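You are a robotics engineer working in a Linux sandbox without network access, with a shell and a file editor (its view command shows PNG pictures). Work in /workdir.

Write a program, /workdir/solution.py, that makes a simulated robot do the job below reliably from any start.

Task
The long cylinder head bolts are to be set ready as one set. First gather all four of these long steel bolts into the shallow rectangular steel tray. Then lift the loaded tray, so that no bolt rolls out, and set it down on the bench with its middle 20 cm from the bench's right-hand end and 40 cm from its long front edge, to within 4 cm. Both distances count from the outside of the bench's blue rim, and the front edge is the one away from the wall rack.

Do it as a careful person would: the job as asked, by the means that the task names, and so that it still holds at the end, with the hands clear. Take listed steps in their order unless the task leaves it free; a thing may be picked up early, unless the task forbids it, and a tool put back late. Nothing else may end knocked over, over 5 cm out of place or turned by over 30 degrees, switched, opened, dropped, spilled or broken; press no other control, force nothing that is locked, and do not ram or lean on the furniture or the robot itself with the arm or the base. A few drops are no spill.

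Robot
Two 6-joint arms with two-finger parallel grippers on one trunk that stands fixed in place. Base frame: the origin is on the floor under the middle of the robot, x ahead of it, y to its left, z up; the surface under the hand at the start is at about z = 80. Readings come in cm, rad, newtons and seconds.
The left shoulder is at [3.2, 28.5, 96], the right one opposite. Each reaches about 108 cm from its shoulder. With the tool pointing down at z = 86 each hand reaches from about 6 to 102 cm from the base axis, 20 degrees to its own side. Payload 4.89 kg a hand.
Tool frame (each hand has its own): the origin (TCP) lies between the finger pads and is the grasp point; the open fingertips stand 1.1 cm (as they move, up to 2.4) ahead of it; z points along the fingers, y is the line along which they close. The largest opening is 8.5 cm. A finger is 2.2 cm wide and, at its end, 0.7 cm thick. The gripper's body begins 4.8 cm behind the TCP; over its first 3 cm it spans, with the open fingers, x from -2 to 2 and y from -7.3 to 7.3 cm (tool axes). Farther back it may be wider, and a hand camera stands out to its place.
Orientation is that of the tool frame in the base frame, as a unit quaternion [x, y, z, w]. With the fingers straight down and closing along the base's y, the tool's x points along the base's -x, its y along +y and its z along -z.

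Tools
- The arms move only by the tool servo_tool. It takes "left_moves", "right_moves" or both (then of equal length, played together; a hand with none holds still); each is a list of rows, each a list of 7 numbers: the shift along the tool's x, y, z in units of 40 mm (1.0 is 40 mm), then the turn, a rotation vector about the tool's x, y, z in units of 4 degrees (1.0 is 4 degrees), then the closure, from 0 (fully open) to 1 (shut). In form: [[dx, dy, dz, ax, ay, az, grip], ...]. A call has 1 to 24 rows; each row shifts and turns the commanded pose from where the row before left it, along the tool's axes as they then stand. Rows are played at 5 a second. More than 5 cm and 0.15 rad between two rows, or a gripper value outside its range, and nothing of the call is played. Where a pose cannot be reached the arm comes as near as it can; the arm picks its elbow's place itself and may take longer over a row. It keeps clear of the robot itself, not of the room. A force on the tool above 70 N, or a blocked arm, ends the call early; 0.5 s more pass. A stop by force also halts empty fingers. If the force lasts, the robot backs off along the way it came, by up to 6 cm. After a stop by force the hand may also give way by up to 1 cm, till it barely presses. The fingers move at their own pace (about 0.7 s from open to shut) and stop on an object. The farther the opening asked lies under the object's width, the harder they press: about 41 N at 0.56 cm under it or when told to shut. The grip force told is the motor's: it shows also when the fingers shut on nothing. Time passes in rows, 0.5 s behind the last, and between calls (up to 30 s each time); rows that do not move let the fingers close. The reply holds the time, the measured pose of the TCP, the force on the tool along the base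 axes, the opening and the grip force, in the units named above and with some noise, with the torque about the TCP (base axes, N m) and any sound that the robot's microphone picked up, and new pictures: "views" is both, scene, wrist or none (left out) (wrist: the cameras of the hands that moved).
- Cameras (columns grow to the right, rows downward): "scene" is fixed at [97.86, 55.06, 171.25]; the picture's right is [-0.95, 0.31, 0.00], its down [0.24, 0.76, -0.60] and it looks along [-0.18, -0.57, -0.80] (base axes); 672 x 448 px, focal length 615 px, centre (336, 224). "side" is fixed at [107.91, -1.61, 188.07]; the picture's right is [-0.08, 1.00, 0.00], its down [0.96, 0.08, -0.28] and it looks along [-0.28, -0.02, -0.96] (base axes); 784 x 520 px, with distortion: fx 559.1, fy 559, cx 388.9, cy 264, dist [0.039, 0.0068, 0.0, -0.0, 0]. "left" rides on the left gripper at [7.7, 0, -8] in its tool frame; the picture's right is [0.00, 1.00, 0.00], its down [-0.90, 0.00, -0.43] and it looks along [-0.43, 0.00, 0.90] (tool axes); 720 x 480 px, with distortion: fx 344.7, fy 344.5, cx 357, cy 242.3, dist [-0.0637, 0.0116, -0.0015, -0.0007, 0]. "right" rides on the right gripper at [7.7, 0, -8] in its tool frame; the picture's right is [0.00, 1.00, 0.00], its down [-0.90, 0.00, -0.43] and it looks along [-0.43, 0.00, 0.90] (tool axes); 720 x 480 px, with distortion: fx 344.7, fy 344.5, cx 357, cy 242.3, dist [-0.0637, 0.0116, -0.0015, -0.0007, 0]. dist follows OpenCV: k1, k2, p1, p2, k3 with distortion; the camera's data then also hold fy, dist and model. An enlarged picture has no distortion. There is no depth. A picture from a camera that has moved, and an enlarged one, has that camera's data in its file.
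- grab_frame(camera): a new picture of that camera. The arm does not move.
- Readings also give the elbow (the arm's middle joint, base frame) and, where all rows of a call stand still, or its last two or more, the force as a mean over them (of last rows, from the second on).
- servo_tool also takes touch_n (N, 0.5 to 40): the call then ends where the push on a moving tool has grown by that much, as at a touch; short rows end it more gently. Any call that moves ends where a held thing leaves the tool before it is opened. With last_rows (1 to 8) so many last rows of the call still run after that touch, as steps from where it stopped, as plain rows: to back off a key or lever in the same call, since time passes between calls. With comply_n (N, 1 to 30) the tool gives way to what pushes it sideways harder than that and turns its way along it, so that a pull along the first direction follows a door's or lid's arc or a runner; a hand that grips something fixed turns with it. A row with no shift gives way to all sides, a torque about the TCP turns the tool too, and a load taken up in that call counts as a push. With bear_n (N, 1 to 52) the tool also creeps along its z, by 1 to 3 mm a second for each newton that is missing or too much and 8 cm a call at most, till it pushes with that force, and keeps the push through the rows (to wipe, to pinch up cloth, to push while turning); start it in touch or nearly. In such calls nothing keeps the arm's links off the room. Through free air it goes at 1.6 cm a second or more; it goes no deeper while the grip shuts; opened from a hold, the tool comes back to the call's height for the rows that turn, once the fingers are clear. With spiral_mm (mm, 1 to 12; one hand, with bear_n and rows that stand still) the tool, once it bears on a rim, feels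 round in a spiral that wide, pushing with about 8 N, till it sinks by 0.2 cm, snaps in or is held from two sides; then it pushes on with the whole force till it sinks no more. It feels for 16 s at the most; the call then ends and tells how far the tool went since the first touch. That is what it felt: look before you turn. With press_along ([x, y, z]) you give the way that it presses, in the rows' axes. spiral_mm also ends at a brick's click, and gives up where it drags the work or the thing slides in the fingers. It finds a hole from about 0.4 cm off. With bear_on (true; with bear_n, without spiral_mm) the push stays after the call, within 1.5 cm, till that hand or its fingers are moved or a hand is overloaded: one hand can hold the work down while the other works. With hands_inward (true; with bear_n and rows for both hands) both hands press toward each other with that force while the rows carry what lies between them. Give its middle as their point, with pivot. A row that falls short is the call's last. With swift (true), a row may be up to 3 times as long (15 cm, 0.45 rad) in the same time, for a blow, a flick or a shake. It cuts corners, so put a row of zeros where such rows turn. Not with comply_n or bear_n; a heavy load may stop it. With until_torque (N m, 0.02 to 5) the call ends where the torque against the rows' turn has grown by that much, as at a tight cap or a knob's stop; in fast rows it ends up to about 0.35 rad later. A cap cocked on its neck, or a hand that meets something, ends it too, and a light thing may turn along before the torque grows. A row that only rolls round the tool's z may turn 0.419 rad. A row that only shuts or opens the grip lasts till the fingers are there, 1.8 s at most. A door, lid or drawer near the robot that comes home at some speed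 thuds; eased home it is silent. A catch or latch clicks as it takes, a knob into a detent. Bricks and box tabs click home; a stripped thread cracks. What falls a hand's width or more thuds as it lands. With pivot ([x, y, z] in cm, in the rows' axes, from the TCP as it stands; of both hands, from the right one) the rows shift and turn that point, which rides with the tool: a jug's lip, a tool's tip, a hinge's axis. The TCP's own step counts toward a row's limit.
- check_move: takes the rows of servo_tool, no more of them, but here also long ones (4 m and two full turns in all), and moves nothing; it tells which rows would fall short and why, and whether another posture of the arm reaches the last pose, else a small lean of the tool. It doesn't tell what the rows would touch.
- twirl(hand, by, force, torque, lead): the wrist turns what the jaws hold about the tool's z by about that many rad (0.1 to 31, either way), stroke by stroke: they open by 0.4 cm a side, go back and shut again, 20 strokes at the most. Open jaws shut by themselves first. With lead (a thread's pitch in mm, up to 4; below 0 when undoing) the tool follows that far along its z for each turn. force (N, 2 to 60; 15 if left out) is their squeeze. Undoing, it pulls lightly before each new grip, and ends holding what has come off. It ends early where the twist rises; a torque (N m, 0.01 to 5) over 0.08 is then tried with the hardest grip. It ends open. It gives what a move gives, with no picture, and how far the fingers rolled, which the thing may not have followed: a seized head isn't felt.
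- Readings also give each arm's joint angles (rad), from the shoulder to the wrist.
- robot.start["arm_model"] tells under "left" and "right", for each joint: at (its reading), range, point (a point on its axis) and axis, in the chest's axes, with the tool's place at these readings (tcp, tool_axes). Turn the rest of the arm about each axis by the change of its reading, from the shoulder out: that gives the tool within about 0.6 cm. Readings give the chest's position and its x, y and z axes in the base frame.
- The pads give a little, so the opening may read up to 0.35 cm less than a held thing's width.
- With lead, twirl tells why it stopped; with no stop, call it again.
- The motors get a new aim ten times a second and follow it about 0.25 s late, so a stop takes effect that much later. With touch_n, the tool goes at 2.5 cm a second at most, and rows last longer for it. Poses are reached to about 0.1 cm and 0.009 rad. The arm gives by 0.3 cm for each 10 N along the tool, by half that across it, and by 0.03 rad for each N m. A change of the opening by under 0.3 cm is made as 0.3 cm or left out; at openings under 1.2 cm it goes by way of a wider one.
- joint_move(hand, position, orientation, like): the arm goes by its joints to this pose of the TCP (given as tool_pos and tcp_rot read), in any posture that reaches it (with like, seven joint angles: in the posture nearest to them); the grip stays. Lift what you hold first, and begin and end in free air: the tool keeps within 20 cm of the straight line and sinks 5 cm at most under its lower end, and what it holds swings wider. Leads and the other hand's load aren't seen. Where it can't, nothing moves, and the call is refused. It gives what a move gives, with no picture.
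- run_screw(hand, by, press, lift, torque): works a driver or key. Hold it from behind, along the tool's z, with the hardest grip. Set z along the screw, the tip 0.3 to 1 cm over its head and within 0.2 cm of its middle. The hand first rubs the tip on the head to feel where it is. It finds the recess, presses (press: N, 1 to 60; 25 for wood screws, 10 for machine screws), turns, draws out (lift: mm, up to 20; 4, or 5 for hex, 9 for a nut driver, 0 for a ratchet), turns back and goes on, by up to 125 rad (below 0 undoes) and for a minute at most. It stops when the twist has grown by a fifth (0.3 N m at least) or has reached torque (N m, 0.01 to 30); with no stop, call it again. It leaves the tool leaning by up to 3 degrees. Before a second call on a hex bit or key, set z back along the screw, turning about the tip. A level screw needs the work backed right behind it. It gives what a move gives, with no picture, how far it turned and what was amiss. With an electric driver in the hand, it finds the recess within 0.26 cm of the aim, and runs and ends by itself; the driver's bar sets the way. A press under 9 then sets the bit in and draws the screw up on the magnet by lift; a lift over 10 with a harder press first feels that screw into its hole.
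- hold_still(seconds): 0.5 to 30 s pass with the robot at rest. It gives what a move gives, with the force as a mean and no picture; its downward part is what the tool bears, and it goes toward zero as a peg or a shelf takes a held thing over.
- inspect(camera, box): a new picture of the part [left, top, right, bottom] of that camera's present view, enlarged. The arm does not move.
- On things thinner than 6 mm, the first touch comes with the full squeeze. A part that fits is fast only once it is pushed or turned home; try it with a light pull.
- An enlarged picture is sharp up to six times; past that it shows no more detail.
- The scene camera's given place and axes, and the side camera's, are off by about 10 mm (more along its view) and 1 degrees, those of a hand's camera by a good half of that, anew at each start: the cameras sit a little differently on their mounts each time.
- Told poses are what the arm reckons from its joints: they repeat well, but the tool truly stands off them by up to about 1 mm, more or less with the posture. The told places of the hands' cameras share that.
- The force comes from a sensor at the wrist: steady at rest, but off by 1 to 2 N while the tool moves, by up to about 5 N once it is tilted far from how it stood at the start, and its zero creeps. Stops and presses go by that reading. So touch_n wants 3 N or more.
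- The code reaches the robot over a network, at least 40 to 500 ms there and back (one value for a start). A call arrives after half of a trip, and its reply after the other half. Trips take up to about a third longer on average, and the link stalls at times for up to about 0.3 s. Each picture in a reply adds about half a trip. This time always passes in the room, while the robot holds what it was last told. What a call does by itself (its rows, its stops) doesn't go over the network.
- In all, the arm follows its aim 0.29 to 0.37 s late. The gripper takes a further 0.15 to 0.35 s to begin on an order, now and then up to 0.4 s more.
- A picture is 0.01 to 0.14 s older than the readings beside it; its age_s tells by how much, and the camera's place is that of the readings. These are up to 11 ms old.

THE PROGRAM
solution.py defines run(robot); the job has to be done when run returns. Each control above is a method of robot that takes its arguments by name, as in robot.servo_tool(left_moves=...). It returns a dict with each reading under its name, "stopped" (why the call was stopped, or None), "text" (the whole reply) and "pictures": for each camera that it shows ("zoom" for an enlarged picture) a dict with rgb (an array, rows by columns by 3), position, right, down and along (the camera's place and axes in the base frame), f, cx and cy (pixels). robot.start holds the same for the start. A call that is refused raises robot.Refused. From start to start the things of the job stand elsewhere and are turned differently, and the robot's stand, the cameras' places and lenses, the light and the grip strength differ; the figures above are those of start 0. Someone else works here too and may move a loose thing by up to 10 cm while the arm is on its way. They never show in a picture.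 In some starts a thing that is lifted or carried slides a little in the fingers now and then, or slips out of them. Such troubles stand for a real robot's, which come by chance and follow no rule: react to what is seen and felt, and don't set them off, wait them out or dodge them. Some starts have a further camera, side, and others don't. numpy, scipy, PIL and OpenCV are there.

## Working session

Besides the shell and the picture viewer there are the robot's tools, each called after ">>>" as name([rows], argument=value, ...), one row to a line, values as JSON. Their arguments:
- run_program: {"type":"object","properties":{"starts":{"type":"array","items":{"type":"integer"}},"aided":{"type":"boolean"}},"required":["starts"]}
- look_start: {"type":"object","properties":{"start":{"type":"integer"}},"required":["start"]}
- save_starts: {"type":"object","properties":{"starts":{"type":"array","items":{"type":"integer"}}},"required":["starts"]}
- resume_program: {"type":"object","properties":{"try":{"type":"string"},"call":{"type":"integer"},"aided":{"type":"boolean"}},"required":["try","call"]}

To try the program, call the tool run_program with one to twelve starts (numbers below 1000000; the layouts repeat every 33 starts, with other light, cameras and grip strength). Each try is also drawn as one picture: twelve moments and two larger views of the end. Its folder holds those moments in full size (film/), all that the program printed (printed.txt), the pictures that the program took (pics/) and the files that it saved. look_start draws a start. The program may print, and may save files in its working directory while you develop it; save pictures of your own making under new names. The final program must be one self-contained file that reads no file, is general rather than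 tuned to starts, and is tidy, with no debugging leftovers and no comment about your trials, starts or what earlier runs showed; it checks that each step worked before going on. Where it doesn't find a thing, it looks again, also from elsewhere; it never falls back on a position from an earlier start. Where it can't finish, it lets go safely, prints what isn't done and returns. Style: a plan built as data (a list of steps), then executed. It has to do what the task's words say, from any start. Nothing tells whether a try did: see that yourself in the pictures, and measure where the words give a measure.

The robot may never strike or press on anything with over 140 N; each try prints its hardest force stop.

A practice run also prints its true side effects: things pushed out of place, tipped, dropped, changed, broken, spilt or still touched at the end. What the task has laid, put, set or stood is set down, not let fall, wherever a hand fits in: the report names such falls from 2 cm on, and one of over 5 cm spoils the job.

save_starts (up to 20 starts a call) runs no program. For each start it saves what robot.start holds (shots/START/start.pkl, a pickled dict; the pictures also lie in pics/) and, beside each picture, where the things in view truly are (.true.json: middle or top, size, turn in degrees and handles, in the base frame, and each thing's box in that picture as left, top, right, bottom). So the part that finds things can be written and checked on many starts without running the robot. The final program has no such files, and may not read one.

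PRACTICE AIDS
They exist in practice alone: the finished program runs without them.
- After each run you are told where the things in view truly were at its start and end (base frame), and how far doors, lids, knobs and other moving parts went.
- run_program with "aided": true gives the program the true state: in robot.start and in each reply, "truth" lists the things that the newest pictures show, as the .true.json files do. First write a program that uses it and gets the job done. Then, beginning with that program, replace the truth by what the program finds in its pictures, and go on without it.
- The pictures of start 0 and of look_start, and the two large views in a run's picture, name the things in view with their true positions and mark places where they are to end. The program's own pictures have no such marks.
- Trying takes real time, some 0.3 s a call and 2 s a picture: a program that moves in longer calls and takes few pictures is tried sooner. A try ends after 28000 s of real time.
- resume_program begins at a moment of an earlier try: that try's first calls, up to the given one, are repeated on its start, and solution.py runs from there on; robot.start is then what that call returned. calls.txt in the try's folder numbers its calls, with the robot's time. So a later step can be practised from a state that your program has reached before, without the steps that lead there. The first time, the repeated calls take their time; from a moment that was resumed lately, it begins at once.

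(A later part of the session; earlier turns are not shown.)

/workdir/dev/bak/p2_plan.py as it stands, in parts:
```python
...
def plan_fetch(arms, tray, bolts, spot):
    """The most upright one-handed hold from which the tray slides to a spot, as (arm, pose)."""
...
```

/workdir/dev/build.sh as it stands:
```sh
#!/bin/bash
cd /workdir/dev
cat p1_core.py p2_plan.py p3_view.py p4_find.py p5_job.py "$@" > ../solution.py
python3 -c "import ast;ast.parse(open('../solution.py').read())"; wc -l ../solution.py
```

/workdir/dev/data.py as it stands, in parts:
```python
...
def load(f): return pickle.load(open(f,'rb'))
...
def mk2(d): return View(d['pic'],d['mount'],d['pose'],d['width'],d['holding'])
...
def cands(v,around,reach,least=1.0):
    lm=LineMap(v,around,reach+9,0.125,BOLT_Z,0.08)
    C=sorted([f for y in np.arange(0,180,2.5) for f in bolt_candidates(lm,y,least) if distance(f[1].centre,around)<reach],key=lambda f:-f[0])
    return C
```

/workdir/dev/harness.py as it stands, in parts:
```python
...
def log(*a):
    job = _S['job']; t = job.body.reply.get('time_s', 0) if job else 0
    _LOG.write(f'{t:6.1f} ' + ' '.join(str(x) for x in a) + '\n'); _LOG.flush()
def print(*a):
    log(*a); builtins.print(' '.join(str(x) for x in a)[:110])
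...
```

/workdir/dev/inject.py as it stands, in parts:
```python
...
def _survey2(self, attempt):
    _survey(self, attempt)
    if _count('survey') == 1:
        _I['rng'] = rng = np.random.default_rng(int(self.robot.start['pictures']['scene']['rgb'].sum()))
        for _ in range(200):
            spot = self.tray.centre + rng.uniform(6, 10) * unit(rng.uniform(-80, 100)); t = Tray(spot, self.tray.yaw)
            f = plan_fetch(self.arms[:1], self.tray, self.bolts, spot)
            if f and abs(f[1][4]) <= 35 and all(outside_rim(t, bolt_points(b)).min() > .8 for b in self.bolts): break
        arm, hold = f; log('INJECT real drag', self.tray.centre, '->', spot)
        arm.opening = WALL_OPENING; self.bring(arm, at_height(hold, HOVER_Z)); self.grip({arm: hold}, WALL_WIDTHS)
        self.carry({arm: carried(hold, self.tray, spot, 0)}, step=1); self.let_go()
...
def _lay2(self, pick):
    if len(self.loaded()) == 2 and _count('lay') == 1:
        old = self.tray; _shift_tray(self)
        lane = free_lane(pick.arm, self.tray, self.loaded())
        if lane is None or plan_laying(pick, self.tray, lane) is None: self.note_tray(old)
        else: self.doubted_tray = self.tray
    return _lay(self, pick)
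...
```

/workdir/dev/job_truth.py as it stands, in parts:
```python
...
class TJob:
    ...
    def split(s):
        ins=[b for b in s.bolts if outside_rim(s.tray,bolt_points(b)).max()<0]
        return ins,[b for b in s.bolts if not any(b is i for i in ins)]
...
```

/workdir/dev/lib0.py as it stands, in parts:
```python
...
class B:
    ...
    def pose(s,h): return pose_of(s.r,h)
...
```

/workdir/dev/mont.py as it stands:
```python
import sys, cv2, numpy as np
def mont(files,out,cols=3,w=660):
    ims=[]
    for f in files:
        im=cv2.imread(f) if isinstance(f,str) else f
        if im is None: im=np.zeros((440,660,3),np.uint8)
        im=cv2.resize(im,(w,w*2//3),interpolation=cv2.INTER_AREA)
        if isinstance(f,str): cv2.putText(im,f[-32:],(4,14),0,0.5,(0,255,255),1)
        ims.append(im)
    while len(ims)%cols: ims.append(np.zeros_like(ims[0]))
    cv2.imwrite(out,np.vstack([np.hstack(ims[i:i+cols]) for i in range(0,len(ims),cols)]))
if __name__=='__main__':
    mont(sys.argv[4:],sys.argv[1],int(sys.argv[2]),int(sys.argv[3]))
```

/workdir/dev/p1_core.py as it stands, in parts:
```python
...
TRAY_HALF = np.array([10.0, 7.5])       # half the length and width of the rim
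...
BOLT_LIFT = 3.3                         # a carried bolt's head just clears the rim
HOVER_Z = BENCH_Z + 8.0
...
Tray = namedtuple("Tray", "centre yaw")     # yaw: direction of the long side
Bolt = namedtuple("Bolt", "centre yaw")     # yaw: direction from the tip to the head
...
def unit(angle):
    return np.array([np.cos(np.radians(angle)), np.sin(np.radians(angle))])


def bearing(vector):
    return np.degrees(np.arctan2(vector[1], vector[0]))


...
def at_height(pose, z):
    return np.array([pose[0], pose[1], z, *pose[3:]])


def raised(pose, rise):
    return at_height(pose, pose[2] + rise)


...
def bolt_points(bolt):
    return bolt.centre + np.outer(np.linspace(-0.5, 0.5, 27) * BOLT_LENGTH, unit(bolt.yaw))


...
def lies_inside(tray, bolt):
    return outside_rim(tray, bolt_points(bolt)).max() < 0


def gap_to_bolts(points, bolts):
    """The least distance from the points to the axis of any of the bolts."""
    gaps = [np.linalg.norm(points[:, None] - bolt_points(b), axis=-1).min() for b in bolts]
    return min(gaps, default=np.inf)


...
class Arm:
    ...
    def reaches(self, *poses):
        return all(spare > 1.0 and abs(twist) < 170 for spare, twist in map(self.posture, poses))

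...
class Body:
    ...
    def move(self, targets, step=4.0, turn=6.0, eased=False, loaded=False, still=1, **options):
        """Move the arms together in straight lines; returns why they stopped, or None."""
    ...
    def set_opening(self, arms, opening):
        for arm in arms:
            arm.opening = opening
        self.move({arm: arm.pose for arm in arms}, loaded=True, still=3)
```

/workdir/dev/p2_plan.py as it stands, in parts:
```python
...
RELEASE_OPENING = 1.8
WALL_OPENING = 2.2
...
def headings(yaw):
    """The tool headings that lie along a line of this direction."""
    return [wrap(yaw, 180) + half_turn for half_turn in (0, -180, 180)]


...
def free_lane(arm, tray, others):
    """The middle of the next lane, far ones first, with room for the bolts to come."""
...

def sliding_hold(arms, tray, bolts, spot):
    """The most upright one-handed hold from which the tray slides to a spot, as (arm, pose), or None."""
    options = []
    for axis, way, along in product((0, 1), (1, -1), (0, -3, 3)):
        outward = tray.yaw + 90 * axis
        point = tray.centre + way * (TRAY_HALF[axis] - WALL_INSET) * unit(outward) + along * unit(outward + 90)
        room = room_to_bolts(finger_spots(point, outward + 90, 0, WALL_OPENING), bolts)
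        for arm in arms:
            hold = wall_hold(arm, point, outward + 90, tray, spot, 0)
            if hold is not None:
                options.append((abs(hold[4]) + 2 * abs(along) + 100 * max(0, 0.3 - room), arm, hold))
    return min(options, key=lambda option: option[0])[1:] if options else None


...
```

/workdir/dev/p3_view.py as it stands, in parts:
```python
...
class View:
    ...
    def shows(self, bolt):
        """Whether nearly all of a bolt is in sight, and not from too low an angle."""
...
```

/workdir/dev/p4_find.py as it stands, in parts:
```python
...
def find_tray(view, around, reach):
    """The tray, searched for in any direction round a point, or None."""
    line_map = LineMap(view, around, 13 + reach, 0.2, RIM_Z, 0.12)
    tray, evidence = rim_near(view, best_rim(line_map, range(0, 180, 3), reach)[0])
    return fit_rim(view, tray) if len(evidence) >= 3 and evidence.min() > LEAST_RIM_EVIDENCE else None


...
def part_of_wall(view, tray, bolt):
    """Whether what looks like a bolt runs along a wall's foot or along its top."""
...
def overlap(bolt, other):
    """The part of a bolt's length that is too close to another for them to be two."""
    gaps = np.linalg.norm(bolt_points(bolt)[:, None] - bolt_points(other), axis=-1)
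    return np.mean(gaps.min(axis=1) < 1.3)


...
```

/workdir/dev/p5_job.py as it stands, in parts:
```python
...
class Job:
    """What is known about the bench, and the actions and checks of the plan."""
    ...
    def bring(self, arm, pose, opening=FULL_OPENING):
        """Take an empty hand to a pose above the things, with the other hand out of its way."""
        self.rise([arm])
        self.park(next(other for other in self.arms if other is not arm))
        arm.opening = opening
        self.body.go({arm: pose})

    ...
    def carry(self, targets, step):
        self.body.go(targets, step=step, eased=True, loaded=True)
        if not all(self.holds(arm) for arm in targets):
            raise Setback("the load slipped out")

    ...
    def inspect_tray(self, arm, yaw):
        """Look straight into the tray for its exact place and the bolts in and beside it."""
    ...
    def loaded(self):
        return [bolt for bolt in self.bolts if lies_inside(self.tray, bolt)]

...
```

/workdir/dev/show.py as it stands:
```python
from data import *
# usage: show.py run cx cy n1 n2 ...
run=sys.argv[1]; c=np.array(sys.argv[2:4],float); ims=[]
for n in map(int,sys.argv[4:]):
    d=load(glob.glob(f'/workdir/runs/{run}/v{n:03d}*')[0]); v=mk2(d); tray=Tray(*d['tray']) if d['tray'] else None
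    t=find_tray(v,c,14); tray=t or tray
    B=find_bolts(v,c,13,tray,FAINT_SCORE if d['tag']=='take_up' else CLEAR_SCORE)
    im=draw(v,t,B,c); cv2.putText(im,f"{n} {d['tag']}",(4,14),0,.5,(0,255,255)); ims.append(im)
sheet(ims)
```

```bash
cd /workdir/dev; python3 - <<'E'
s=open('inject.py').read()
s=s.replace("plan_fetch(","sliding_hold(").replace("arm.opening = WALL_OPENING; self.bring(arm, at_height(hold, HOVER_Z));","self.bring(arm, at_height(hold, HOVER_Z), WALL_OPENING);").replace("free_lane(pick.arm, self.tray, self.loaded())","free_lane(pick.arm, self.tray, self.bolts)")
open('inject.py','w').write(s)
E
cat > inject2.py <<'E'

# ---- bolts laid badly on purpose (development only)
_I = dict(n=0)
_lay = Job.lay_down
def _lay2(self, pick):
    _I['n'] += 1
    if _I['n'] == 1: _I['rng'] = np.random.default_rng(int(self.robot.start['pictures']['scene']['rgb'].sum()))
    rng = _I['rng']
    if _I['n'] not in (2, 5): return _lay(self, pick)
    arm, tray = pick.arm, self.tray
    for _ in range(300):
        ax = int(rng.random() < .7); o = unit(tray.yaw + 90 * ax + 180 * rng.integers(2))
        off = rng.uniform(-1.6, 0.2) if rng.random() < .7 else 1.1
        b = Bolt(tray.centre + o * (TRAY_HALF[ax] + off) + rng.uniform(-2, 2) * unit(bearing(o) + 90), bearing(o) + 90 + (rng.uniform(-22, 22) if off < 1 else 0))
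        if lies_inside(tray, b) or gap_to_bolts(bolt_points(b), self.bolts) < 1.8 or o[0] > .5: continue
        yaw = min(headings(b.yaw), key=lambda y: abs(y - pick.pose[3]))
        over = np.array([*(b.centre - pick.ahead * unit(yaw)), pick.pose[2] + BOLT_LIFT, yaw, pick.pose[4], 0])
        if arm.reaches(over, raised(over, -2)): break
    else: return _lay(self, pick)
    log('INJECT bad lay', b, 'off', off)
    self.carry({arm: over}, step=3); self.body.move({arm: raised(over, -1.2)}, step=1, touch_n=5)
    self.body.set_opening([arm], RELEASE_OPENING); self.stowed += 1
Job.lay_down = _lay2
E
./build.sh harness.py inject2.py
```

```text
1300 ../solution.py
```

>>> run_program(starts=[22,1,5,7,9,13])

```text
start 22: the program ran to its end; ended at 189 s after 88 calls; force stops 0; side effects: none; picture: runs/011_start22/film.png
truly, at the start (base frame, cm): cylinder head bolt middle [73.5, 14.0, 80.7], turned -90.0 degrees; cam cap tray top [91.0, 9.0, 80.3], turned -90.0 degrees; cylinder head bolt middle [73.5, 4.0, 80.7], turned -90.0 degrees; cylinder head bolt middle [73.5, -6.0, 80.7], turned -90.0 degrees; cylinder head bolt middle [73.5, -16.0, 80.7], turned -90.0 degrees; cam cap tray middle [91.0, 9.0, 81.1], turned -90.0 degrees; far end of the workbench top [85.0, -1.0, 80.0], turned -90.0 degrees; used oil filter middle [103.2, 56.0, 110.0], turned -115.0 degrees
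truly, at the end (base frame, cm): cylinder head bolt middle [93.1, -16.8, 81.1], turned -179.0 degrees; cam cap tray top [88.8, -17.0, 80.3], turned -90.0 degrees; cylinder head bolt middle [83.7, -14.5, 81.2], turned 179.0 degrees; cylinder head bolt middle [90.5, -17.2, 81.1], turned 0.0 degrees; cylinder head bolt middle [87.8, -16.8, 81.1], turned -180.0 degrees; cam cap tray middle [88.8, -17.0, 81.1], turned -90.0 degrees; far end of the workbench top [85.0, -1.0, 80.0], turned -90.0 degrees; socket middle [110.0, -26.0, 81.4], turned -90.0 degrees
Done: the loaded tray stands 0.2 cm from its place.

start 1: the program ran to its end; ended at 335 s after 141 calls; force stops 0; side effects: none; picture: runs/011_start1/film.png
truly, at the start (base frame, cm): cylinder head bolt middle [73.5, 14.0, 80.7], turned -90.0 degrees; cam cap tray top [90.8, 10.4, 80.3], turned -85.0 degrees; cylinder head bolt middle [73.5, 4.0, 80.7], turned -90.0 degrees; cylinder head bolt middle [73.5, -6.0, 80.7], turned -90.0 degrees; cylinder head bolt middle [73.5, -16.0, 80.7], turned -90.0 degrees; cam cap tray middle [90.8, 10.4, 81.1], turned -85.0 degrees; far end of the workbench top [85.0, -1.0, 80.0], turned -90.0 degrees
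truly, at the end (base frame, cm): cylinder head bolt middle [93.1, -16.7, 81.2], turned -172.0 degrees; cam cap tray top [88.9, -16.9, 80.3], turned -85.0 degrees; cylinder head bolt middle [90.3, -16.5, 81.1], turned -175.0 degrees; cylinder head bolt middle [87.6, -17.3, 81.2], turned 4.0 degrees; cylinder head bolt middle [84.9, -17.0, 81.1], turned -174.0 degrees; cam cap tray middle [88.9, -16.9, 81.1], turned -85.0 degrees; far end of the workbench top [85.0, -1.0, 80.0], turned -90.0 degrees; socket middle [110.0, -26.0, 81.4], turned -90.0 degrees
Setback in 'lay bolt 1 in the tray': stopped in row 10 (left hand): the held thing left the tool; the commande
Setback in 'lay bolt 3 in the tray': stopped in row 10 (left hand): the held thing left the tool; the commande
Done: the loaded tray stands 0.1 cm from its place.

start 5: the program ran to its end; ended at 1903 s after 601 calls; force stops 0; side effects: none; picture: runs/011_start5/film.png
truly, at the start (base frame, cm): cylinder head bolt middle [68.5, 9.0, 80.7], turned -90.0 degrees; cam cap tray top [86.9, 5.2, 80.3], turned -79.0 degrees; cylinder head bolt middle [68.5, -1.0, 80.7], turned -90.0 degrees; cylinder head bolt middle [68.5, -11.0, 80.7], turned -90.0 degrees; cylinder head bolt middle [68.5, -21.0, 80.7], turned -90.0 degrees; cam cap tray middle [86.9, 5.2, 81.1], turned -79.0 degrees; far end of the workbench top [80.0, -6.0, 80.0], turned -90.0 degrees
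truly, at the end (base frame, cm): cylinder head bolt middle [90.0, 11.3, 81.1], turned -167.0 degrees; cam cap tray top [86.2, 9.4, 80.3], turned -77.0 degrees; cylinder head bolt middle [87.6, 9.6, 81.1], turned 12.0 degrees; cylinder head bolt middle [84.6, 10.0, 81.1], turned -168.0 degrees; cylinder head bolt middle [85.4, 18.5, 81.9], turned 12.0 degrees; cam cap tray middle [86.2, 9.4, 81.1], turned -77.0 degrees; far end of the workbench top [80.0, -6.0, 80.0], turned -90.0 degrees
Setback in 'lay bolt 2 in the tray': stopped in row 12 (left hand): the held thing left the tool; the commande
Setback in 'carry the tray to its place': the fingers missed
Setback in 'carry the tray to its place': the fingers missed
Setback in 'carry the tray to its place': the fingers missed
Setback in 'carry the tray to its place': a finger met something on its way down
Setback in 'carry the tray to its place': the fingers missed
Setback in 'carry the tray to its place': the fingers missed
Setback in 'carry the tray to its place': the fingers missed
Setback in 'carry the tray to its place': the fingers missed
Setback in 'carry the tray to its place': the fingers missed
Setback in 'carry the tray to its place': the fingers missed
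Setback in 'carry the tray to its place': the fingers missed
Setback in 'carry the tray to its place': the fingers missed
Setback in 'carry the tray to its place': the fingers missed
Setback in 'carry the tray to its place': the fingers missed
Setback in 'carry the tray to its place': the fingers missed
Setback in 'carry the tray to its place': the fingers missed
Setback in 'carry the tray to its place': the fingers missed
Setback in 'carry the tray to its place': the fingers missed
Setback in 'carry the tray to its place': the fingers missed
Setback in 'carry the tray to its place': the fingers missed
Not done: carry the tray to its place; clear the hands

start 7: the program ran to its end; ended at 389 s after 166 calls; force stops 0; side effects: none; picture: runs/011_start7/film.png
truly, at the start (base frame, cm): cylinder head bolt middle [73.5, 14.0, 80.7], turned -90.0 degrees; cam cap tray top [92.5, 10.9, 80.3], turned -9.0 degrees; cylinder head bolt middle [73.5, 4.0, 80.7], turned -90.0 degrees; cylinder head bolt middle [73.5, -6.0, 80.7], turned -90.0 degrees; cylinder head bolt middle [73.5, -16.0, 80.7], turned -90.0 degrees; cam cap tray middle [92.5, 10.9, 81.1], turned -9.0 degrees; far end of the workbench top [85.0, -1.0, 80.0], turned -90.0 degrees
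truly, at the end (base frame, cm): cylinder head bolt middle [87.5, -20.9, 81.1], turned 171.0 degrees; cam cap tray top [88.7, -16.8, 80.3], turned -9.0 degrees; cylinder head bolt middle [88.2, -18.3, 81.1], turned -99.0 degrees; cylinder head bolt middle [88.7, -15.7, 81.1], turned -99.0 degrees; cylinder head bolt middle [89.1, -12.8, 81.2], turned -103.0 degrees; cam cap tray middle [88.7, -16.8, 81.1], turned -9.0 degrees; far end of the workbench top [85.0, -1.0, 80.0], turned -90.0 degrees; socket middle [110.0, -26.0, 81.4], turned -90.0 degrees
Setback in 'lay bolt 1 in the tray': stopped in row 6 (left hand): the held thing left the tool; the commanded
Setback in 'lay bolt 1 in the tray': stopped in row 6 (left hand): the held thing left the tool; the commanded
Setback in 'lay bolt 1 in the tray': stopped in row 6 (left hand): the held thing left the tool; the commanded
Done: the loaded tray stands 0.2 cm from its place.

start 9: the program ran to its end; ended at 606 s after 192 calls; force stops 0; side effects: none; picture: runs/011_start9/film.png
truly, at the start (base frame, cm): cylinder head bolt middle [78.5, 9.0, 80.7], turned -90.0 degrees; cam cap tray top [97.8, 5.4, 80.3], turned -87.0 degrees; cylinder head bolt middle [78.5, -1.0, 80.7], turned -90.0 degrees; cylinder head bolt middle [78.5, -11.0, 80.7], turned -90.0 degrees; cylinder head bolt middle [78.5, -21.0, 80.7], turned -90.0 degrees; cam cap tray middle [97.8, 5.4, 81.1], turned -87.0 degrees; far end of the workbench top [90.0, -6.0, 80.0], turned -90.0 degrees
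truly, at the end (base frame, cm): cylinder head bolt middle [105.0, 2.8, 81.1], turned -177.0 degrees; cam cap tray top [100.7, 2.5, 80.3], turned -87.0 degrees; cylinder head bolt middle [103.1, 2.9, 81.2], turned -179.0 degrees; cylinder head bolt middle [100.7, 2.8, 81.1], turned -178.0 degrees; cylinder head bolt middle [92.0, 2.4, 80.7], turned -177.0 degrees; cam cap tray middle [100.7, 2.5, 81.1], turned -87.0 degrees; far end of the workbench top [90.0, -6.0, 80.0], turned -90.0 degrees
Setback in 'lay bolt 4 in the tray': a bolt lies out of reach
Setback in 'lay bolt 4 in the tray': a bolt lies out of reach
Setback in 'lay bolt 4 in the tray': a bolt lies out of reach
Setback in 'lay bolt 4 in the tray': a bolt lies out of reach
Setback in 'lay bolt 4 in the tray': a bolt lies out of reach
Setback in 'lay bolt 4 in the tray': a bolt lies out of reach
Setback in 'lay bolt 4 in the tray': a bolt lies out of reach
Setback in 'lay bolt 3 in the tray': a bolt lies out of reach
Setback in 'lay bolt 4 in the tray': a bolt lies out of reach
Setback in 'lay bolt 4 in the tray': a bolt lies out of reach
Setback in 'lay bolt 4 in the tray': a bolt lies out of reach
Setback in 'lay bolt 4 in the tray': a bolt lies out of reach
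Setback in 'lay bolt 4 in the tray': a bolt lies out of reach
Setback in 'lay bolt 4 in the tray': a bolt lies out of reach
Setback in 'lay bolt 4 in the tray': a bolt lies out of reach
Not done: lay bolt 4 in the tray; carry the tray to its place; clear the hands

start 13: the program ran to its end; ended at 311 s after 128 calls; force stops 0; side effects: none; picture: runs/011_start13/film.png
truly, at the start (base frame, cm): cylinder head bolt middle [78.5, 9.0, 80.7], turned -90.0 degrees; cam cap tray top [96.6, 3.1, 80.3], turned 84.0 degrees; cylinder head bolt middle [78.5, -1.0, 80.7], turned -90.0 degrees; cylinder head bolt middle [78.5, -11.0, 80.7], turned -90.0 degrees; cylinder head bolt middle [78.5, -21.0, 80.7], turned -90.0 degrees; cam cap tray middle [96.6, 3.1, 81.1], turned 84.0 degrees; far end of the workbench top [90.0, -6.0, 80.0], turned -90.0 degrees
truly, at the end (base frame, cm): cylinder head bolt middle [98.4, -22.9, 81.1], turned -5.0 degrees; cam cap tray top [94.0, -22.1, 80.3], turned 84.0 degrees; cylinder head bolt middle [96.4, -22.4, 81.2], turned -4.0 degrees; cylinder head bolt middle [94.3, -21.9, 81.1], turned 174.0 degrees; cylinder head bolt middle [89.3, -21.2, 81.2], turned 173.0 degrees; cam cap tray middle [94.0, -22.1, 81.1], turned 84.0 degrees; far end of the workbench top [90.0, -6.0, 80.0], turned -90.0 degrees; socket middle [115.0, -31.0, 81.4], turned -90.0 degrees
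Setback in 'carry the tray to its place': the tray has been moved
Done: the loaded tray stands 0.2 cm from its place.
```

```bash
cd /workdir/runs; grep -v "^ *[0-9.]* *look" 011_start5/log.txt | cut -c1-210 | head -60; echo; grep -v "^ *[0-9.]* *look" 011_start9/log.txt | cut -c1-210 | head -50
```

```text
   0.0 calibrate_cameras 0
  15.5    -> {'left': array([ 0.26,  0.03,  0.41, -0.09, -0.01, -0.21]), 'right': array([ 0.4 ,  0.23, -0.21, -0.23,  0.31,  0.82])} 3.5
  15.5 measure_goal 0
  24.3    -> [ 83.92 -22.22]
  24.3 survey 0
  29.9    -> tray [86.92  5.13] 101.0 (68.9,-0.9,0) (68.9,-11.0,0) (68.9,8.9,0) (68.5,-20.8,-5) stowed 0 cpu 6.3
  29.9 load_bolt 0
  45.1   move [('left', array([-0.  ,  0.  , -0.01]), 4.63)] 
  59.2   move [('left', array([-0.02,  0.03,  0.06]), 0.91)] 
  64.8    -> tray [86.97  5.16] 101.0 (91.1,6.1,-80i) (68.9,-0.9,0) (68.9,-11.0,0) (68.5,-20.8,-5) stowed 1 cpu 3.8
  64.8 load_bolt 0
  76.5   move [('left', array([ 0.01, -0.  ,  0.  ]), 4.63)] 
  80.7 INJECT bad lay Bolt(centre=array([86.32, 16.34]), yaw=np.float64(191.0)) off 1.1
  83.6   move [('left', array([-1.17, -1.09,  0.04]), 0.0)] stopped in row 12 (left hand): the held thing left the tool; the commanded pose is now the
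  83.6    -> tray [86.97  5.16] 101.0 (91.1,6.1,-80i) (68.9,-11.0,0) (68.5,-20.8,-5) stowed 1 cpu 0.6
  83.6 Setback in 'lay bolt 2 in the tray': stopped in row 12 (left hand): the held thing left the tool; the commanded pose is now the measured one
  87.2 survey 0
  98.6    -> tray [86.99  5.2 ] 101.0 (81.1,11.5,8) (91.1,6.2,-80i) (68.9,-11.0,0) (68.5,-20.8,-5) stowed 1 cpu 7.9
  98.6 load_bolt 1
 110.6   move [('left', array([ 0., -0.,  0.]), 2.21)] 
 126.2   move [('left', array([-0.  ,  0.01, -0.  ]), 0.91)] 
 131.4    -> tray [86.96  5.23] 101.0 (88.4,4.9,102i) (90.9,6.4,-80i) (68.9,-11.0,0) (68.5,-20.8,-5) stowed 2 cpu 3.7
 131.4 load_bolt 0
 143.7   move [('left', array([ 0.02, -0.02,  0.02]), 4.63)] 
 158.1   move [('left', array([-0.02, -0.02,  0.13]), 0.91)] stopped in row 4 (left hand): the force on the tool changed by as much as was asked; the c
 163.4    -> tray [86.95  5.21] 101.0 (85.7,5.0,-80i) (88.6,4.7,100i) (91.1,6.1,-78i) (68.5,-20.8,-5) stowed 3 cpu 4.0
 163.4 load_bolt 0
 175.4   move [('left', array([ 0.  , -0.01, -0.01]), 4.63)] 
 179.6 INJECT bad lay Bolt(centre=array([86.46, 15.1 ]), yaw=np.float64(192.77102180405242)) off -0.19374842706647377
 186.3   move [('left', array([-0.02,  0.02,  0.02]), 0.91)] 
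 191.9    -> tray [86.92  5.27] 101.0 (85.7,5.0,-80i) (88.7,4.7,100i) (91.1,6.1,-80i) stowed 4 cpu 3.0
 191.9 survey 0
 244.2    -> tray [86.96  5.24] 101.0 (85.7,5.0,-80i) (88.6,4.5,100i) (91.1,6.2,-80i) stowed 4 cpu 33.2
 244.2 carry_tray 0
 258.2   move [('left', array([ 0.01, -0.02, -0.01]), 2.23), ('right', array([-0.02,  0.  ,  0.01]), 2.21)] 
 260.2    -> tray [86.96  5.24] 101.0 (85.7,5.0,-80i) (88.6,4.5,100i) (91.1,6.2,-80i) stowed 4 cpu 0.3
 260.2 Setback in 'carry the tray to its place': the fingers missed
 263.8 survey 0
 330.5    -> tray [86.95  5.34] 101.0 (85.7,5.2,-80i) (88.6,4.9,100i) (91.0,6.5,-78i) stowed 4 cpu 33.8
 330.5 carry_tray 1
 344.3   move [('left', array([ 0.01, -0.02, -0.01]), 2.23), ('right', array([-0.02, -0.  , -0.  ]), 2.23)] 
 350.7    -> tray [86.95  5.34] 101.0 (85.7,5.2,-80i) (88.6,4.9,100i) (91.0,6.5,-78i) stowed 4 cpu 0.2
 350.7 Setback in 'carry the tray to its place': the fingers missed
 354.7 survey 0
 414.1    -> tray [86.92  5.53] 101.0 (85.7,5.4,-80i) (88.5,5.1,100i) (91.0,6.7,-78i) stowed 4 cpu 30.4
 414.1 carry_tray 2
 428.0   move [('left', array([ 0.02, -0.02,  0.  ]), 2.23), ('right', array([-0.02, -0.01, -0.03]), 2.23)] 
 434.4    -> tray [86.92  5.53] 101.0 (85.7,5.4,-80i) (88.5,5.1,100i) (91.0,6.7,-78i) stowed 4 cpu 0.2
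 434.4 Setback in 'carry the tray to its place': the fingers missed
 438.2 survey 0
 502.3    -> tray [86.87  5.66] 101.0 (85.6,5.7,-80i) (88.6,5.3,100i) (91.0,6.8,-80i) (85.6,14.2,-175i) stowed 4 cpu 32.6
 502.3 carry_tray 3
 516.0   move [('left', array([ 0.13, -0.08,  1.35]), 2.21), ('right', array([ 0.04, -0.02,  1.03]), 2.23)] stopped in row 4 (left hand): the force on the tool changed by as much as was asked; the c
 516.0    -> tray [86.87  5.66] 101.0 (85.6,5.7,-80i) (88.6,5.3,100i) (91.0,6.8,-80i) (85.6,14.2,-175i) stowed 4 cpu 0.3
 516.0 Setback in 'carry the tray to its place': a finger met something on its way down
 517.6 survey 0
 580.1    -> tray [86.88  5.66] 101.0 (85.6,5.7,-80i) (88.5,5.2,100i) (91.0,6.8,-78i) stowed 4 cpu 34.0
 580.1 carry_tray 4
 594.2   move [('left', array([ 0.02, -0.  ,  0.  ]), 2.23), ('right', array([-0.01, -0.  , -0.  ]), 2.21)] 
 600.6    -> tray [86.88  5.66] 101.0 (85.6,5.7,-80i) (88.5,5.2,100i) (91.0,6.8,-78i) stowed 4 cpu 0.2

   0.0 calibrate_cameras 0
  15.7    -> {'left': array([-0.02,  0.1 ,  0.84, -0.28, -0.04,  0.11]), 'right': array([ 0.09, -0.1 ,  0.12,  0.14,  0.18, -0.08])} 3.6
  15.7 measure_goal 0
  24.9    -> [ 93.64 -22.22]
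  24.9 survey 0
  30.6    -> tray [97.67  5.32] 93.0 (78.6,-21.0,-2) (78.5,-11.1,0) (78.5,-1.0,0) (78.5,8.9,0) stowed 0 cpu 6.1
  30.6 load_bolt 0
  46.3   move [('left', array([-0.01, -0.  ,  0.01]), 4.64)] 
  62.1   move [('left', array([-0.01,  0.  , -0.01]), 0.92)] 
  67.9    -> tray [97.72  5.42] 93.0 (102.1,4.6,-88i) (78.6,-21.0,-2) (78.5,-11.1,0) (78.5,-1.0,0) stowed 1 cpu 3.7
  67.9 load_bolt 0
  81.0   move [('left', array([ 0.01, -0.03, -0.  ]), 4.6)] 
  85.4 INJECT bad lay Bolt(centre=array([89.05,  6.68]), yaw=np.float64(-87.00000000000003)) off 1.1
  92.4   move [('left', array([ 0.  ,  0.01, -0.01]), 0.92)] 
  97.9    -> tray [97.71  5.43] 93.0 (89.0,6.9,-88) (102.1,5.6,-88i) (78.6,-21.0,-2) (78.5,-11.1,0) stowed 2 cpu 3.5
  97.9 slide_tray 0
 111.2   move [('left', array([-0.  ,  0.01,  0.01]), 2.2)] 
 119.5    -> tray [97.71  5.43] 93.0 (89.0,6.9,-88) (102.1,5.6,-88i) (78.6,-21.0,-2) (78.5,-11.1,0) stowed 2 cpu 1.7
 119.5 survey 0
 144.2    -> tray [100.64   2.46] 93.0 (105.0,2.7,-88i) (88.8,7.0,-88) (78.5,-11.0,0) (78.5,-21.0,-2) stowed 2 cpu 12.0
 144.2 load_bolt 1
 156.1   move [('left', array([ 0.  , -0.01, -0.01]), 4.64)] 
 167.9   move [('left', array([ 0.01,  0.  , -0.02]), 0.92)] 
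 173.7    -> tray [100.63   2.53] 93.0 (105.1,1.8,-85i) (103.2,1.6,-85i) (78.5,-11.0,0) (78.5,-21.0,-2) stowed 2 cpu 4.1
 173.7 load_bolt 0
 187.1   move [('left', array([-0.  , -0.01,  0.02]), 4.64)] 
 203.1   move [('left', array([-0.02,  0.02, -0.01]), 0.92)] 
 208.9    -> tray [100.62   2.51] 93.0 (103.3,1.6,-88i) (105.2,1.6,-88i) (100.7,2.8,-88i) (78.5,-21.0,-2) stowed 3 cpu 4.2
 208.9 load_bolt 0
 221.5   move [('left', array([ 0.01,  0.  , -0.01]), 4.6)] 
 225.8 INJECT bad lay Bolt(centre=array([92.04,  1.9 ]), yaw=np.float64(-87.00000000000003)) off 1.1
 232.9   move [('left', array([-0.01,  0.02,  0.02]), 0.92)] 
 238.8    -> tray [100.61   2.49] 93.0 (91.9,2.2,-85) (105.1,2.6,-85i) (100.7,2.7,-88i) (103.2,1.6,-85i) stowed 4 cpu 3.5
 238.8 load_bolt 1
 238.8    -> tray [100.61   2.49] 93.0 (91.9,2.2,-85) (105.1,2.6,-85i) (100.7,2.7,-88i) (103.2,1.6,-85i) stowed 4 cpu 0.1
 238.8 Setback in 'lay bolt 4 in the tray': a bolt lies out of reach
 238.8 survey 0
 266.2    -> tray [100.63   2.54] 93.0 (91.9,2.3,-85) (105.1,2.7,-88i) (103.2,1.5,-85i) (100.7,2.8,-88i) stowed 4 cpu 14.6
 266.2 load_bolt 2
 266.2    -> tray [100.63   2.54] 93.0 (91.9,2.3,-85) (105.1,2.7,-88i) (103.2,1.5,-85i) (100.7,2.8,-88i) stowed 4 cpu 0.1
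 266.2 Setback in 'lay bolt 4 in the tray': a bolt lies out of reach
 266.2 survey 0
 291.5    -> tray [100.65   2.48] 93.0 (91.9,2.3,-85) (103.3,1.6,-88i) (105.2,2.6,-85i) (100.8,2.7,-88i) stowed 4 cpu 12.9
 291.5 load_bolt 3
 291.5    -> tray [100.65   2.48] 93.0 (91.9,2.3,-85) (103.3,1.6,-88i) (105.2,2.6,-85i) (100.8,2.7,-88i) stowed 4 cpu 0.1
 291.5 Setback in 'lay bolt 4 in the tray': a bolt lies out of reach
 291.5 survey 0
 316.7    -> tray [100.6    2.49] 93.0 (91.8,2.3,-85) (105.1,2.7,-88i) (100.7,2.7,-88i) (103.2,1.6,-85i) stowed 4 cpu 12.5
 316.7 load_bolt 4
 316.7    -> tray [100.6    2.49] 93.0 (91.8,2.3,-85) (105.1,2.7,-88i) (100.7,2.7,-88i) (103.2,1.6,-85i) stowed 4 cpu 0.1
```

```bash
cd /workdir/dev; grep "look" ../runs/011_start5/log.txt | sed -n 24,40p | cut -c1-120
```

```text
 163.4   look 24 inspect_tray left [ 82.43   2.9  102.54 -79.16  -5.35  12.3 ]
 169.5   look 25 take_up left [ 68.92 -20.88  88.    -4.98  -0.07  -0.  ]
 191.9   look 26 inspect_tray left [ 84.43   9.58 102.54  12.79   1.95 -12.07]
 195.4   look 27 survey left [ 74.65   4.23 111.58   0.06  -1.08  -7.62]
 204.0   look 28 survey left [ 82.83   5.02 107.5  -89.96  -6.28  18.42]
 210.1   look 29 survey left [ 75.48   9.42 104.9  -44.92  -9.29   1.81]
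 219.1   look 30 survey right [ 78.13 -17.71 108.9   -0.07  -4.59   3.37]
 226.6   look 31 survey right [ 84.75  -7.52 104.35  80.    -6.34 -12.86]
 238.0   look 32 survey left [ 61.99  -4.86 106.57 -90.   -14.06   0.02]
 244.2   look 33 inspect_tray left [ 82.1    4.39 102.58 -59.96   2.24  11.63]
 254.9   look 34 confirm_tray left [  87.57   15.29   86.34 -168.94  -20.01   -0.  ]
 275.2   look 35 survey left [ 74.66   4.24 111.58  -0.01  -1.14  -7.68]
 286.7   look 36 survey left [ 82.82   5.02 107.5  -90.09  -6.28  18.53]
 294.8   look 37 survey left [ 75.48   9.41 104.89 -44.95  -9.3    1.84]
 303.9   look 38 survey right [ 78.13 -17.72 108.92   0.06  -4.62   3.41]
 311.3   look 39 survey right [ 84.79  -7.51 104.38  79.98  -6.36 -12.83]
 323.4   look 40 survey left [ 62.01  -4.87 106.58 -89.96 -14.04   0.05]
```

```bash
cd /workdir/dev; python3 show.py 011_start5 87 6 26 27 28 29 30 31 32 33
```

```text
(no output)
```

View /workdir/dev/m1.png

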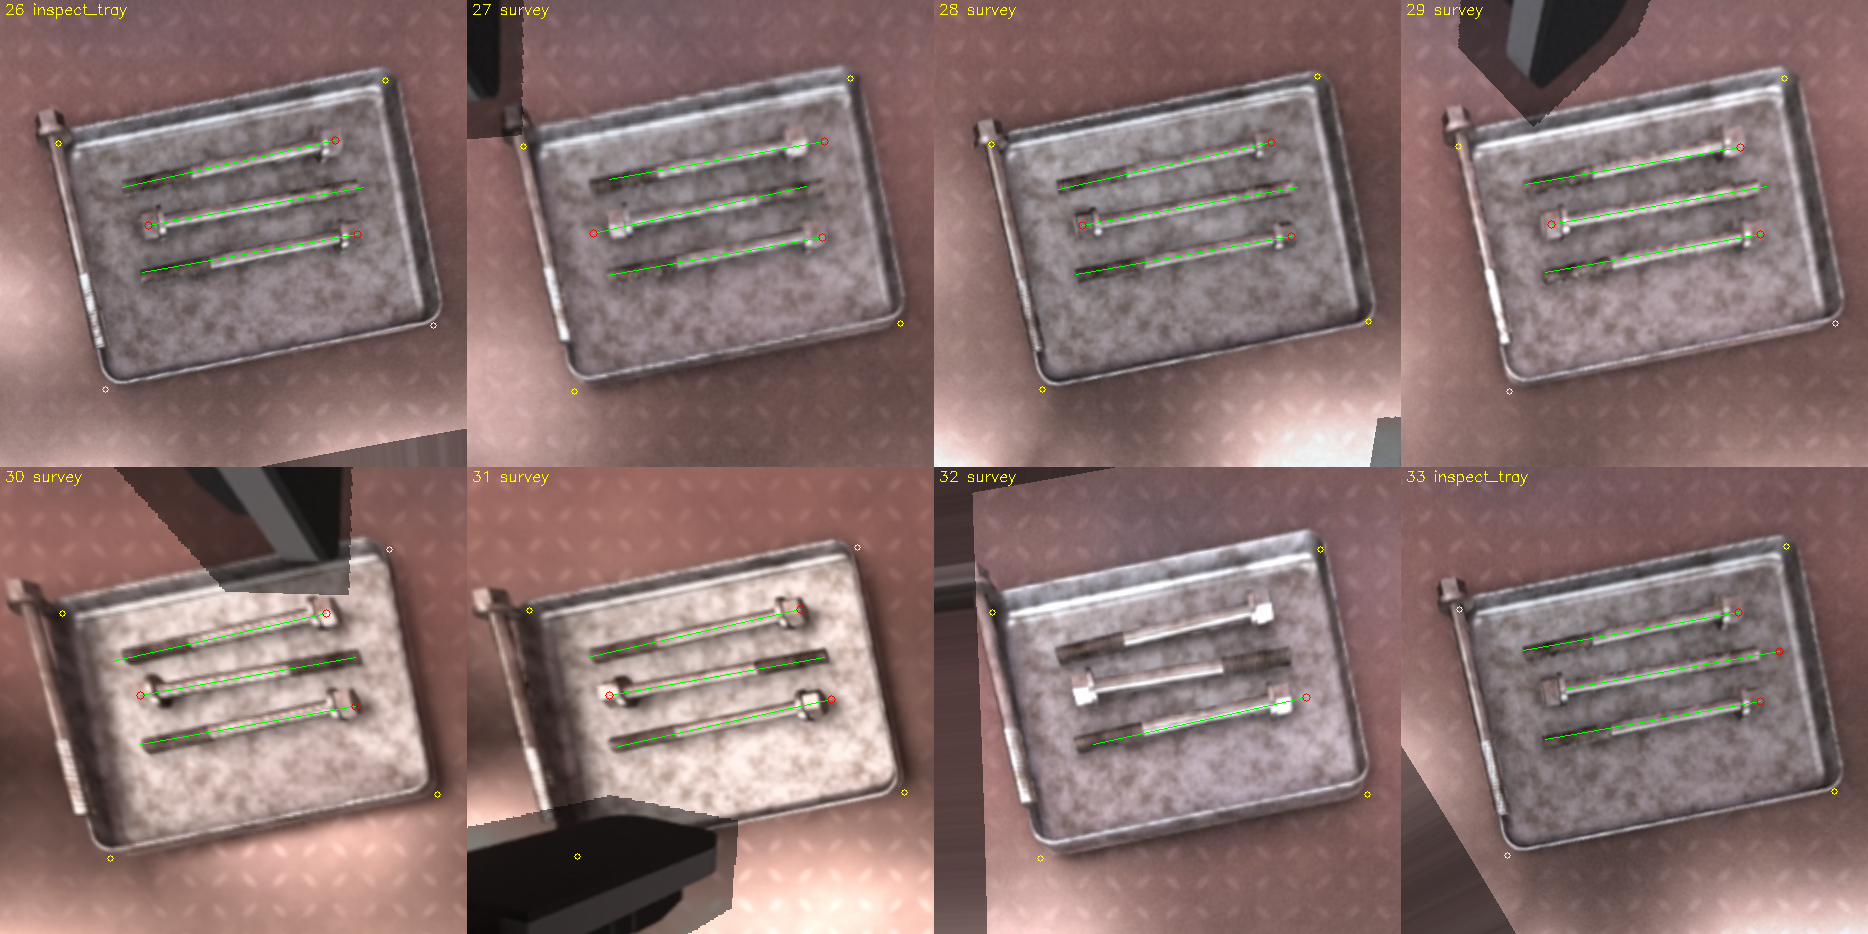

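```bash
cd /workdir/dev; cat > t25.py <<'E'
from data import *
from multiprocessing import Pool
cv2.setNumThreads(1)
def one(f):
    d=load(f); v=mk2(d); t0=Tray(*d['tray']); t=find_tray(v,t0.centre,12)
    if t is None: return None
    C=cands(v,t.centre,13,1.0); good=[]; wall=[]
    for s,b in C:
        if not v.shows(b): continue
        if part_of_wall(v,t,b):
            if all(overlap(b,o)<.5 for _,o in good+wall): wall.append((s,b))
        elif s>1.5 and all(overlap(b,o)<.5 for _,o in good): good.append((s,b))
    return f,tuple(t),[(s,tuple(b)) for s,b in good],[(s,tuple(b)) for s,b in wall]
fs=sorted(f for f in glob.glob('/workdir/runs/0[01][8901]_*/v*inspect_tray.pkl') if f.split('/')[3][:3] in('008','009','010','011'))
print(len(fs))
with Pool(2) as p: R=[r for r in p.map(one,fs) if r]
pickle.dump(R,open('t25.pkl','wb'))
top=sorted([(r[3][0][0],r[0][14:],len(r[2])) for r in R if r[3]],reverse=True)
for x in top[:45]: print(round(x[0],2),*x[1:])
print(len(top),np.percentile([x[0] for x in top],[50,75,90]))
E
time python3 t25.py
```

```text
292
2.24 011_start5/v145_inspect_tray.pkl 3
2.19 011_start5/v161_inspect_tray.pkl 3
2.18 011_start5/v129_inspect_tray.pkl 3
2.18 011_start5/v121_inspect_tray.pkl 3
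2.15 011_start5/v153_inspect_tray.pkl 3
2.15 011_start5/v177_inspect_tray.pkl 3
2.15 011_start5/v105_inspect_tray.pkl 3
2.13 011_start5/v097_inspect_tray.pkl 3
2.13 009_start18/v023_inspect_tray.pkl 3
2.13 009_start18/v017_inspect_tray.pkl 1
2.12 009_start18/v020_inspect_tray.pkl 2
2.12 011_start5/v081_inspect_tray.pkl 3
2.11 009_start18/v026_inspect_tray.pkl 4
2.11 011_start5/v073_inspect_tray.pkl 3
2.11 011_start5/v169_inspect_tray.pkl 3
2.1 011_start5/v113_inspect_tray.pkl 3
2.09 011_start5/v065_inspect_tray.pkl 3
2.09 011_start5/v089_inspect_tray.pkl 3
2.08 011_start5/v193_inspect_tray.pkl 3
2.07 009_start11/v018_inspect_tray.pkl 2
2.07 009_start11/v024_inspect_tray.pkl 4
2.07 011_start5/v041_inspect_tray.pkl 3
2.07 011_start5/v049_inspect_tray.pkl 3
2.07 009_start11/v021_inspect_tray.pkl 3
2.06 011_start5/v057_inspect_tray.pkl 4
2.05 009_start16/v046_inspect_tray.pkl 4
2.05 009_start11/v015_inspect_tray.pkl 1
2.04 011_start7/v035_inspect_tray.pkl 4
2.03 009_start15/v024_inspect_tray.pkl 4
2.03 010_start19/v031_inspect_tray.pkl 3
2.03 009_start15/v021_inspect_tray.pkl 3
2.02 009_start5/v024_inspect_tray.pkl 4
2.02 011_start5/v185_inspect_tray.pkl 3
2.02 009_start8/v018_inspect_tray.pkl 2
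2.02 009_start15/v015_inspect_tray.pkl 1
2.02 009_start8/v015_inspect_tray.pkl 1
2.02 009_start16/v041_inspect_tray.pkl 3
2.01 010_start12/v029_inspect_tray.pkl 3
2.01 009_start16/v026_inspect_tray.pkl 2
2.01 011_start5/v015_inspect_tray.pkl 1
2.01 009_start16/v044_inspect_tray.pkl 4
2.01 011_start5/v024_inspect_tray.pkl 3
2.01 011_start7/v040_inspect_tray.pkl 4
2.01 009_start17/v024_inspect_tray.pkl 3
2.0 009_start16/v038_inspect_tray.pkl 2
292 [1.8748976  1.97140899 2.02826505]
real	5m10.616s
user	9m50.481s
sys	0m18.940s
```

```bash
cd /workdir/runs; for n in 22 1 7 13; do echo == $n; grep -v "^ *[0-9.]* *look" 011_start$n/log.txt | cut -c1-170 | awk '/INJECT/{p=7} p>0{print; p--}'; done; grep -B3 -A6 "has been moved" 011_start13/log.txt | cut -c1-170
```

```text
== 22
  79.2 INJECT bad lay Bolt(centre=array([83.54, 10.68]), yaw=np.float64(287.8050694758167)) off -0.12703625584363687
  85.4   move [('left', array([-0.  ,  0.02,  0.  ]), 0.91)] 
  90.8    -> tray [90.89  9.06] 90.0 (85.9,11.6,-90i) (95.3,9.2,-90i) (73.4,-15.9,-2) (73.4,-5.9,0) stowed 2 cpu 2.8
  90.8 load_bolt 0
 102.1   move [('left', array([ 0.02, -0.  , -0.01]), 4.63)] 
 116.7   move [('left', array([ 0.01,  0.01, -0.01]), 0.91)] 
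 122.0    -> tray [90.99  9.11] 90.0 (85.8,11.6,-92i) (92.6,8.9,90i) (95.4,9.4,-90i) (73.4,-15.9,-2) stowed 3 cpu 3.7
== 1
  79.9 INJECT bad lay Bolt(centre=array([88.91, 21.3 ]), yaw=np.float64(184.25)) off 1.1
  84.1   move [('left', array([-0.01, -0.01, -0.02]), 0.96)] 
  89.9    -> tray [90.77 10.4 ] 94.8 (88.6,21.1,8) (73.5,4.1,0) (73.4,-6.0,0) (73.4,-15.9,-2) stowed 1 cpu 3.0
  89.9 slide_tray 0
 101.0   move [('left', array([-0.  , -0.01, -0.01]), 2.23)] 
 109.4    -> tray [90.77 10.4 ] 94.8 (88.6,21.1,8) (73.5,4.1,0) (73.4,-6.0,0) (73.4,-15.9,-2) stowed 1 cpu 0.7
 109.4 survey 0
 210.2 INJECT bad lay Bolt(centre=array([83.5 ,  6.56]), yaw=np.float64(-98.90427599746863)) off -0.1637297470203527
 212.9   move [('left', array([-5.44, -7.34, -0.05]), 0.0)] stopped in row 10 (left hand): the held thing left the tool; the commanded pose is now the
 212.9    -> tray [90.87  6.41] 95.0 (92.2,6.8,-85i) (95.1,6.7,98i) (73.4,-15.9,-2) stowed 2 cpu 0.7
 212.9 Setback in 'lay bolt 3 in the tray': stopped in row 10 (left hand): the held thing left the tool; the commanded pose is now the measured one
 216.4 survey 0
 227.4    -> tray [90.84  6.4 ] 95.0 (92.3,6.7,-88i) (95.1,6.3,98i) (76.6,-3.0,10) (73.4,-16.0,-2) stowed 2 cpu 8.6
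 227.4 load_bolt 1
== 7
 154.1 INJECT bad lay Bolt(centre=array([89.78,  2.61]), yaw=np.float64(-8.250000000000014)) off 1.1
 158.5   move [('left', array([ 0.  ,  0.02, -0.02]), 0.92)] 
 164.5    -> tray [92.59 10.86] 171.2 (89.6,2.8,-10) (91.9,6.7,-10i) (73.6,-6.0,0) (73.9,-15.9,-2) stowed 2 cpu 3.3
 164.5 slide_tray 0
 176.0   move [('left', array([ 0.  ,  0.01, -0.  ]), 2.24)] 
 184.3    -> tray [92.59 10.86] 171.2 (89.6,2.8,-10) (91.9,6.7,-10i) (73.6,-6.0,0) (73.9,-15.9,-2) stowed 2 cpu 0.7
 184.3 survey 0
 272.2 INJECT bad lay Bolt(centre=array([87.73,  5.21]), yaw=np.float64(-9.000000000000014)) off 1.1
 277.4   move [('left', array([ 0.01, -0.02, -0.02]), 0.92)] 
 283.3    -> tray [89.91 13.59] 171.0 (89.7,12.0,-8i) (90.2,14.7,-8i) (87.2,5.4,-15) (87.8,9.5,170i) stowed 4 cpu 3.0
 283.3 slide_tray 0
 294.1   move [('left', array([ 0.01, -0.  , -0.01]), 2.16)] 
 302.5    -> tray [89.91 13.59] 171.0 (89.7,12.0,-8i) (90.2,14.7,-8i) (87.2,5.4,-15) (87.8,9.5,170i) stowed 4 cpu 0.4
 302.5 survey 0
== 13
  81.2 INJECT bad lay Bolt(centre=array([88.07,  3.72]), yaw=np.float64(264.0)) off 1.1
  87.8   move [('left', array([-0.01,  0.  ,  0.02]), 0.92)] 
  93.3    -> tray [96.64  3.12] 83.8 (88.0,3.2,85) (101.2,2.1,85i) (78.6,-21.0,-2) (78.5,-11.0,0) stowed 2 cpu 3.0
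  93.3 slide_tray 0
 113.2   move [('right', array([ 0.01, -0.  ,  0.02]), 2.24)] 
 121.3    -> tray [96.64  3.12] 83.8 (88.0,3.2,85) (101.2,2.1,85i) (78.6,-21.0,-2) (78.5,-11.0,0) stowed 2 cpu 1.0
 121.3 survey 0
 230.9 INJECT bad lay Bolt(centre=array([92.14,  0.59]), yaw=np.float64(284.0399757456624)) off -0.3075387954836266
 237.2   move [('left', array([ 0.01,  0.02, -0.  ]), 0.92)] 
 242.5    -> tray [99.39  0.34] 84.0 (102.1,-0.1,82i) (99.9,0.5,-98i) (94.8,1.1,-95i) (104.0,-0.3,85i) stowed 4 cpu 2.7
 242.5 carry_tray 0
 252.9    -> tray [99.39  0.34] 84.0 (102.1,-0.1,82i) (99.9,0.5,-98i) (94.8,1.1,-95i) (104.0,-0.3,85i) stowed 4 cpu 0.3
 252.9 Setback in 'carry the tray to its place': the tray has been moved
 254.4 survey 0
 242.5 carry_tray 0
 252.9   look 29 confirm_tray left [97.93 10.3  86.57 -6.03 34.98  0.03]
 252.9    -> tray [99.39  0.34] 84.0 (102.1,-0.1,82i) (99.9,0.5,-98i) (94.8,1.1,-95i) (104.0,-0.3,85i) stowed 4 cpu 0.3
 252.9 Setback in 'carry the tray to its place': the tray has been moved
 254.4 survey 0
 261.4   look 30 survey left [ 74.66   4.25 111.59  -0.01  -1.07  -7.68]
 270.7   look 31 survey left [ 82.82   5.03 107.48 -89.99  -6.27  18.54]
 277.0   look 32 inspect_tray left [ 91.04   1.11 101.54 -59.91  10.33  17.55]
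 277.0    -> tray [99.39  0.31] 84.0 (102.1,-0.0,82i) (94.8,1.1,-92i) (99.9,0.6,-98i) (103.7,-1.7,-92i) stowed 4 cpu 15.5
 277.0 carry_tray 1
```

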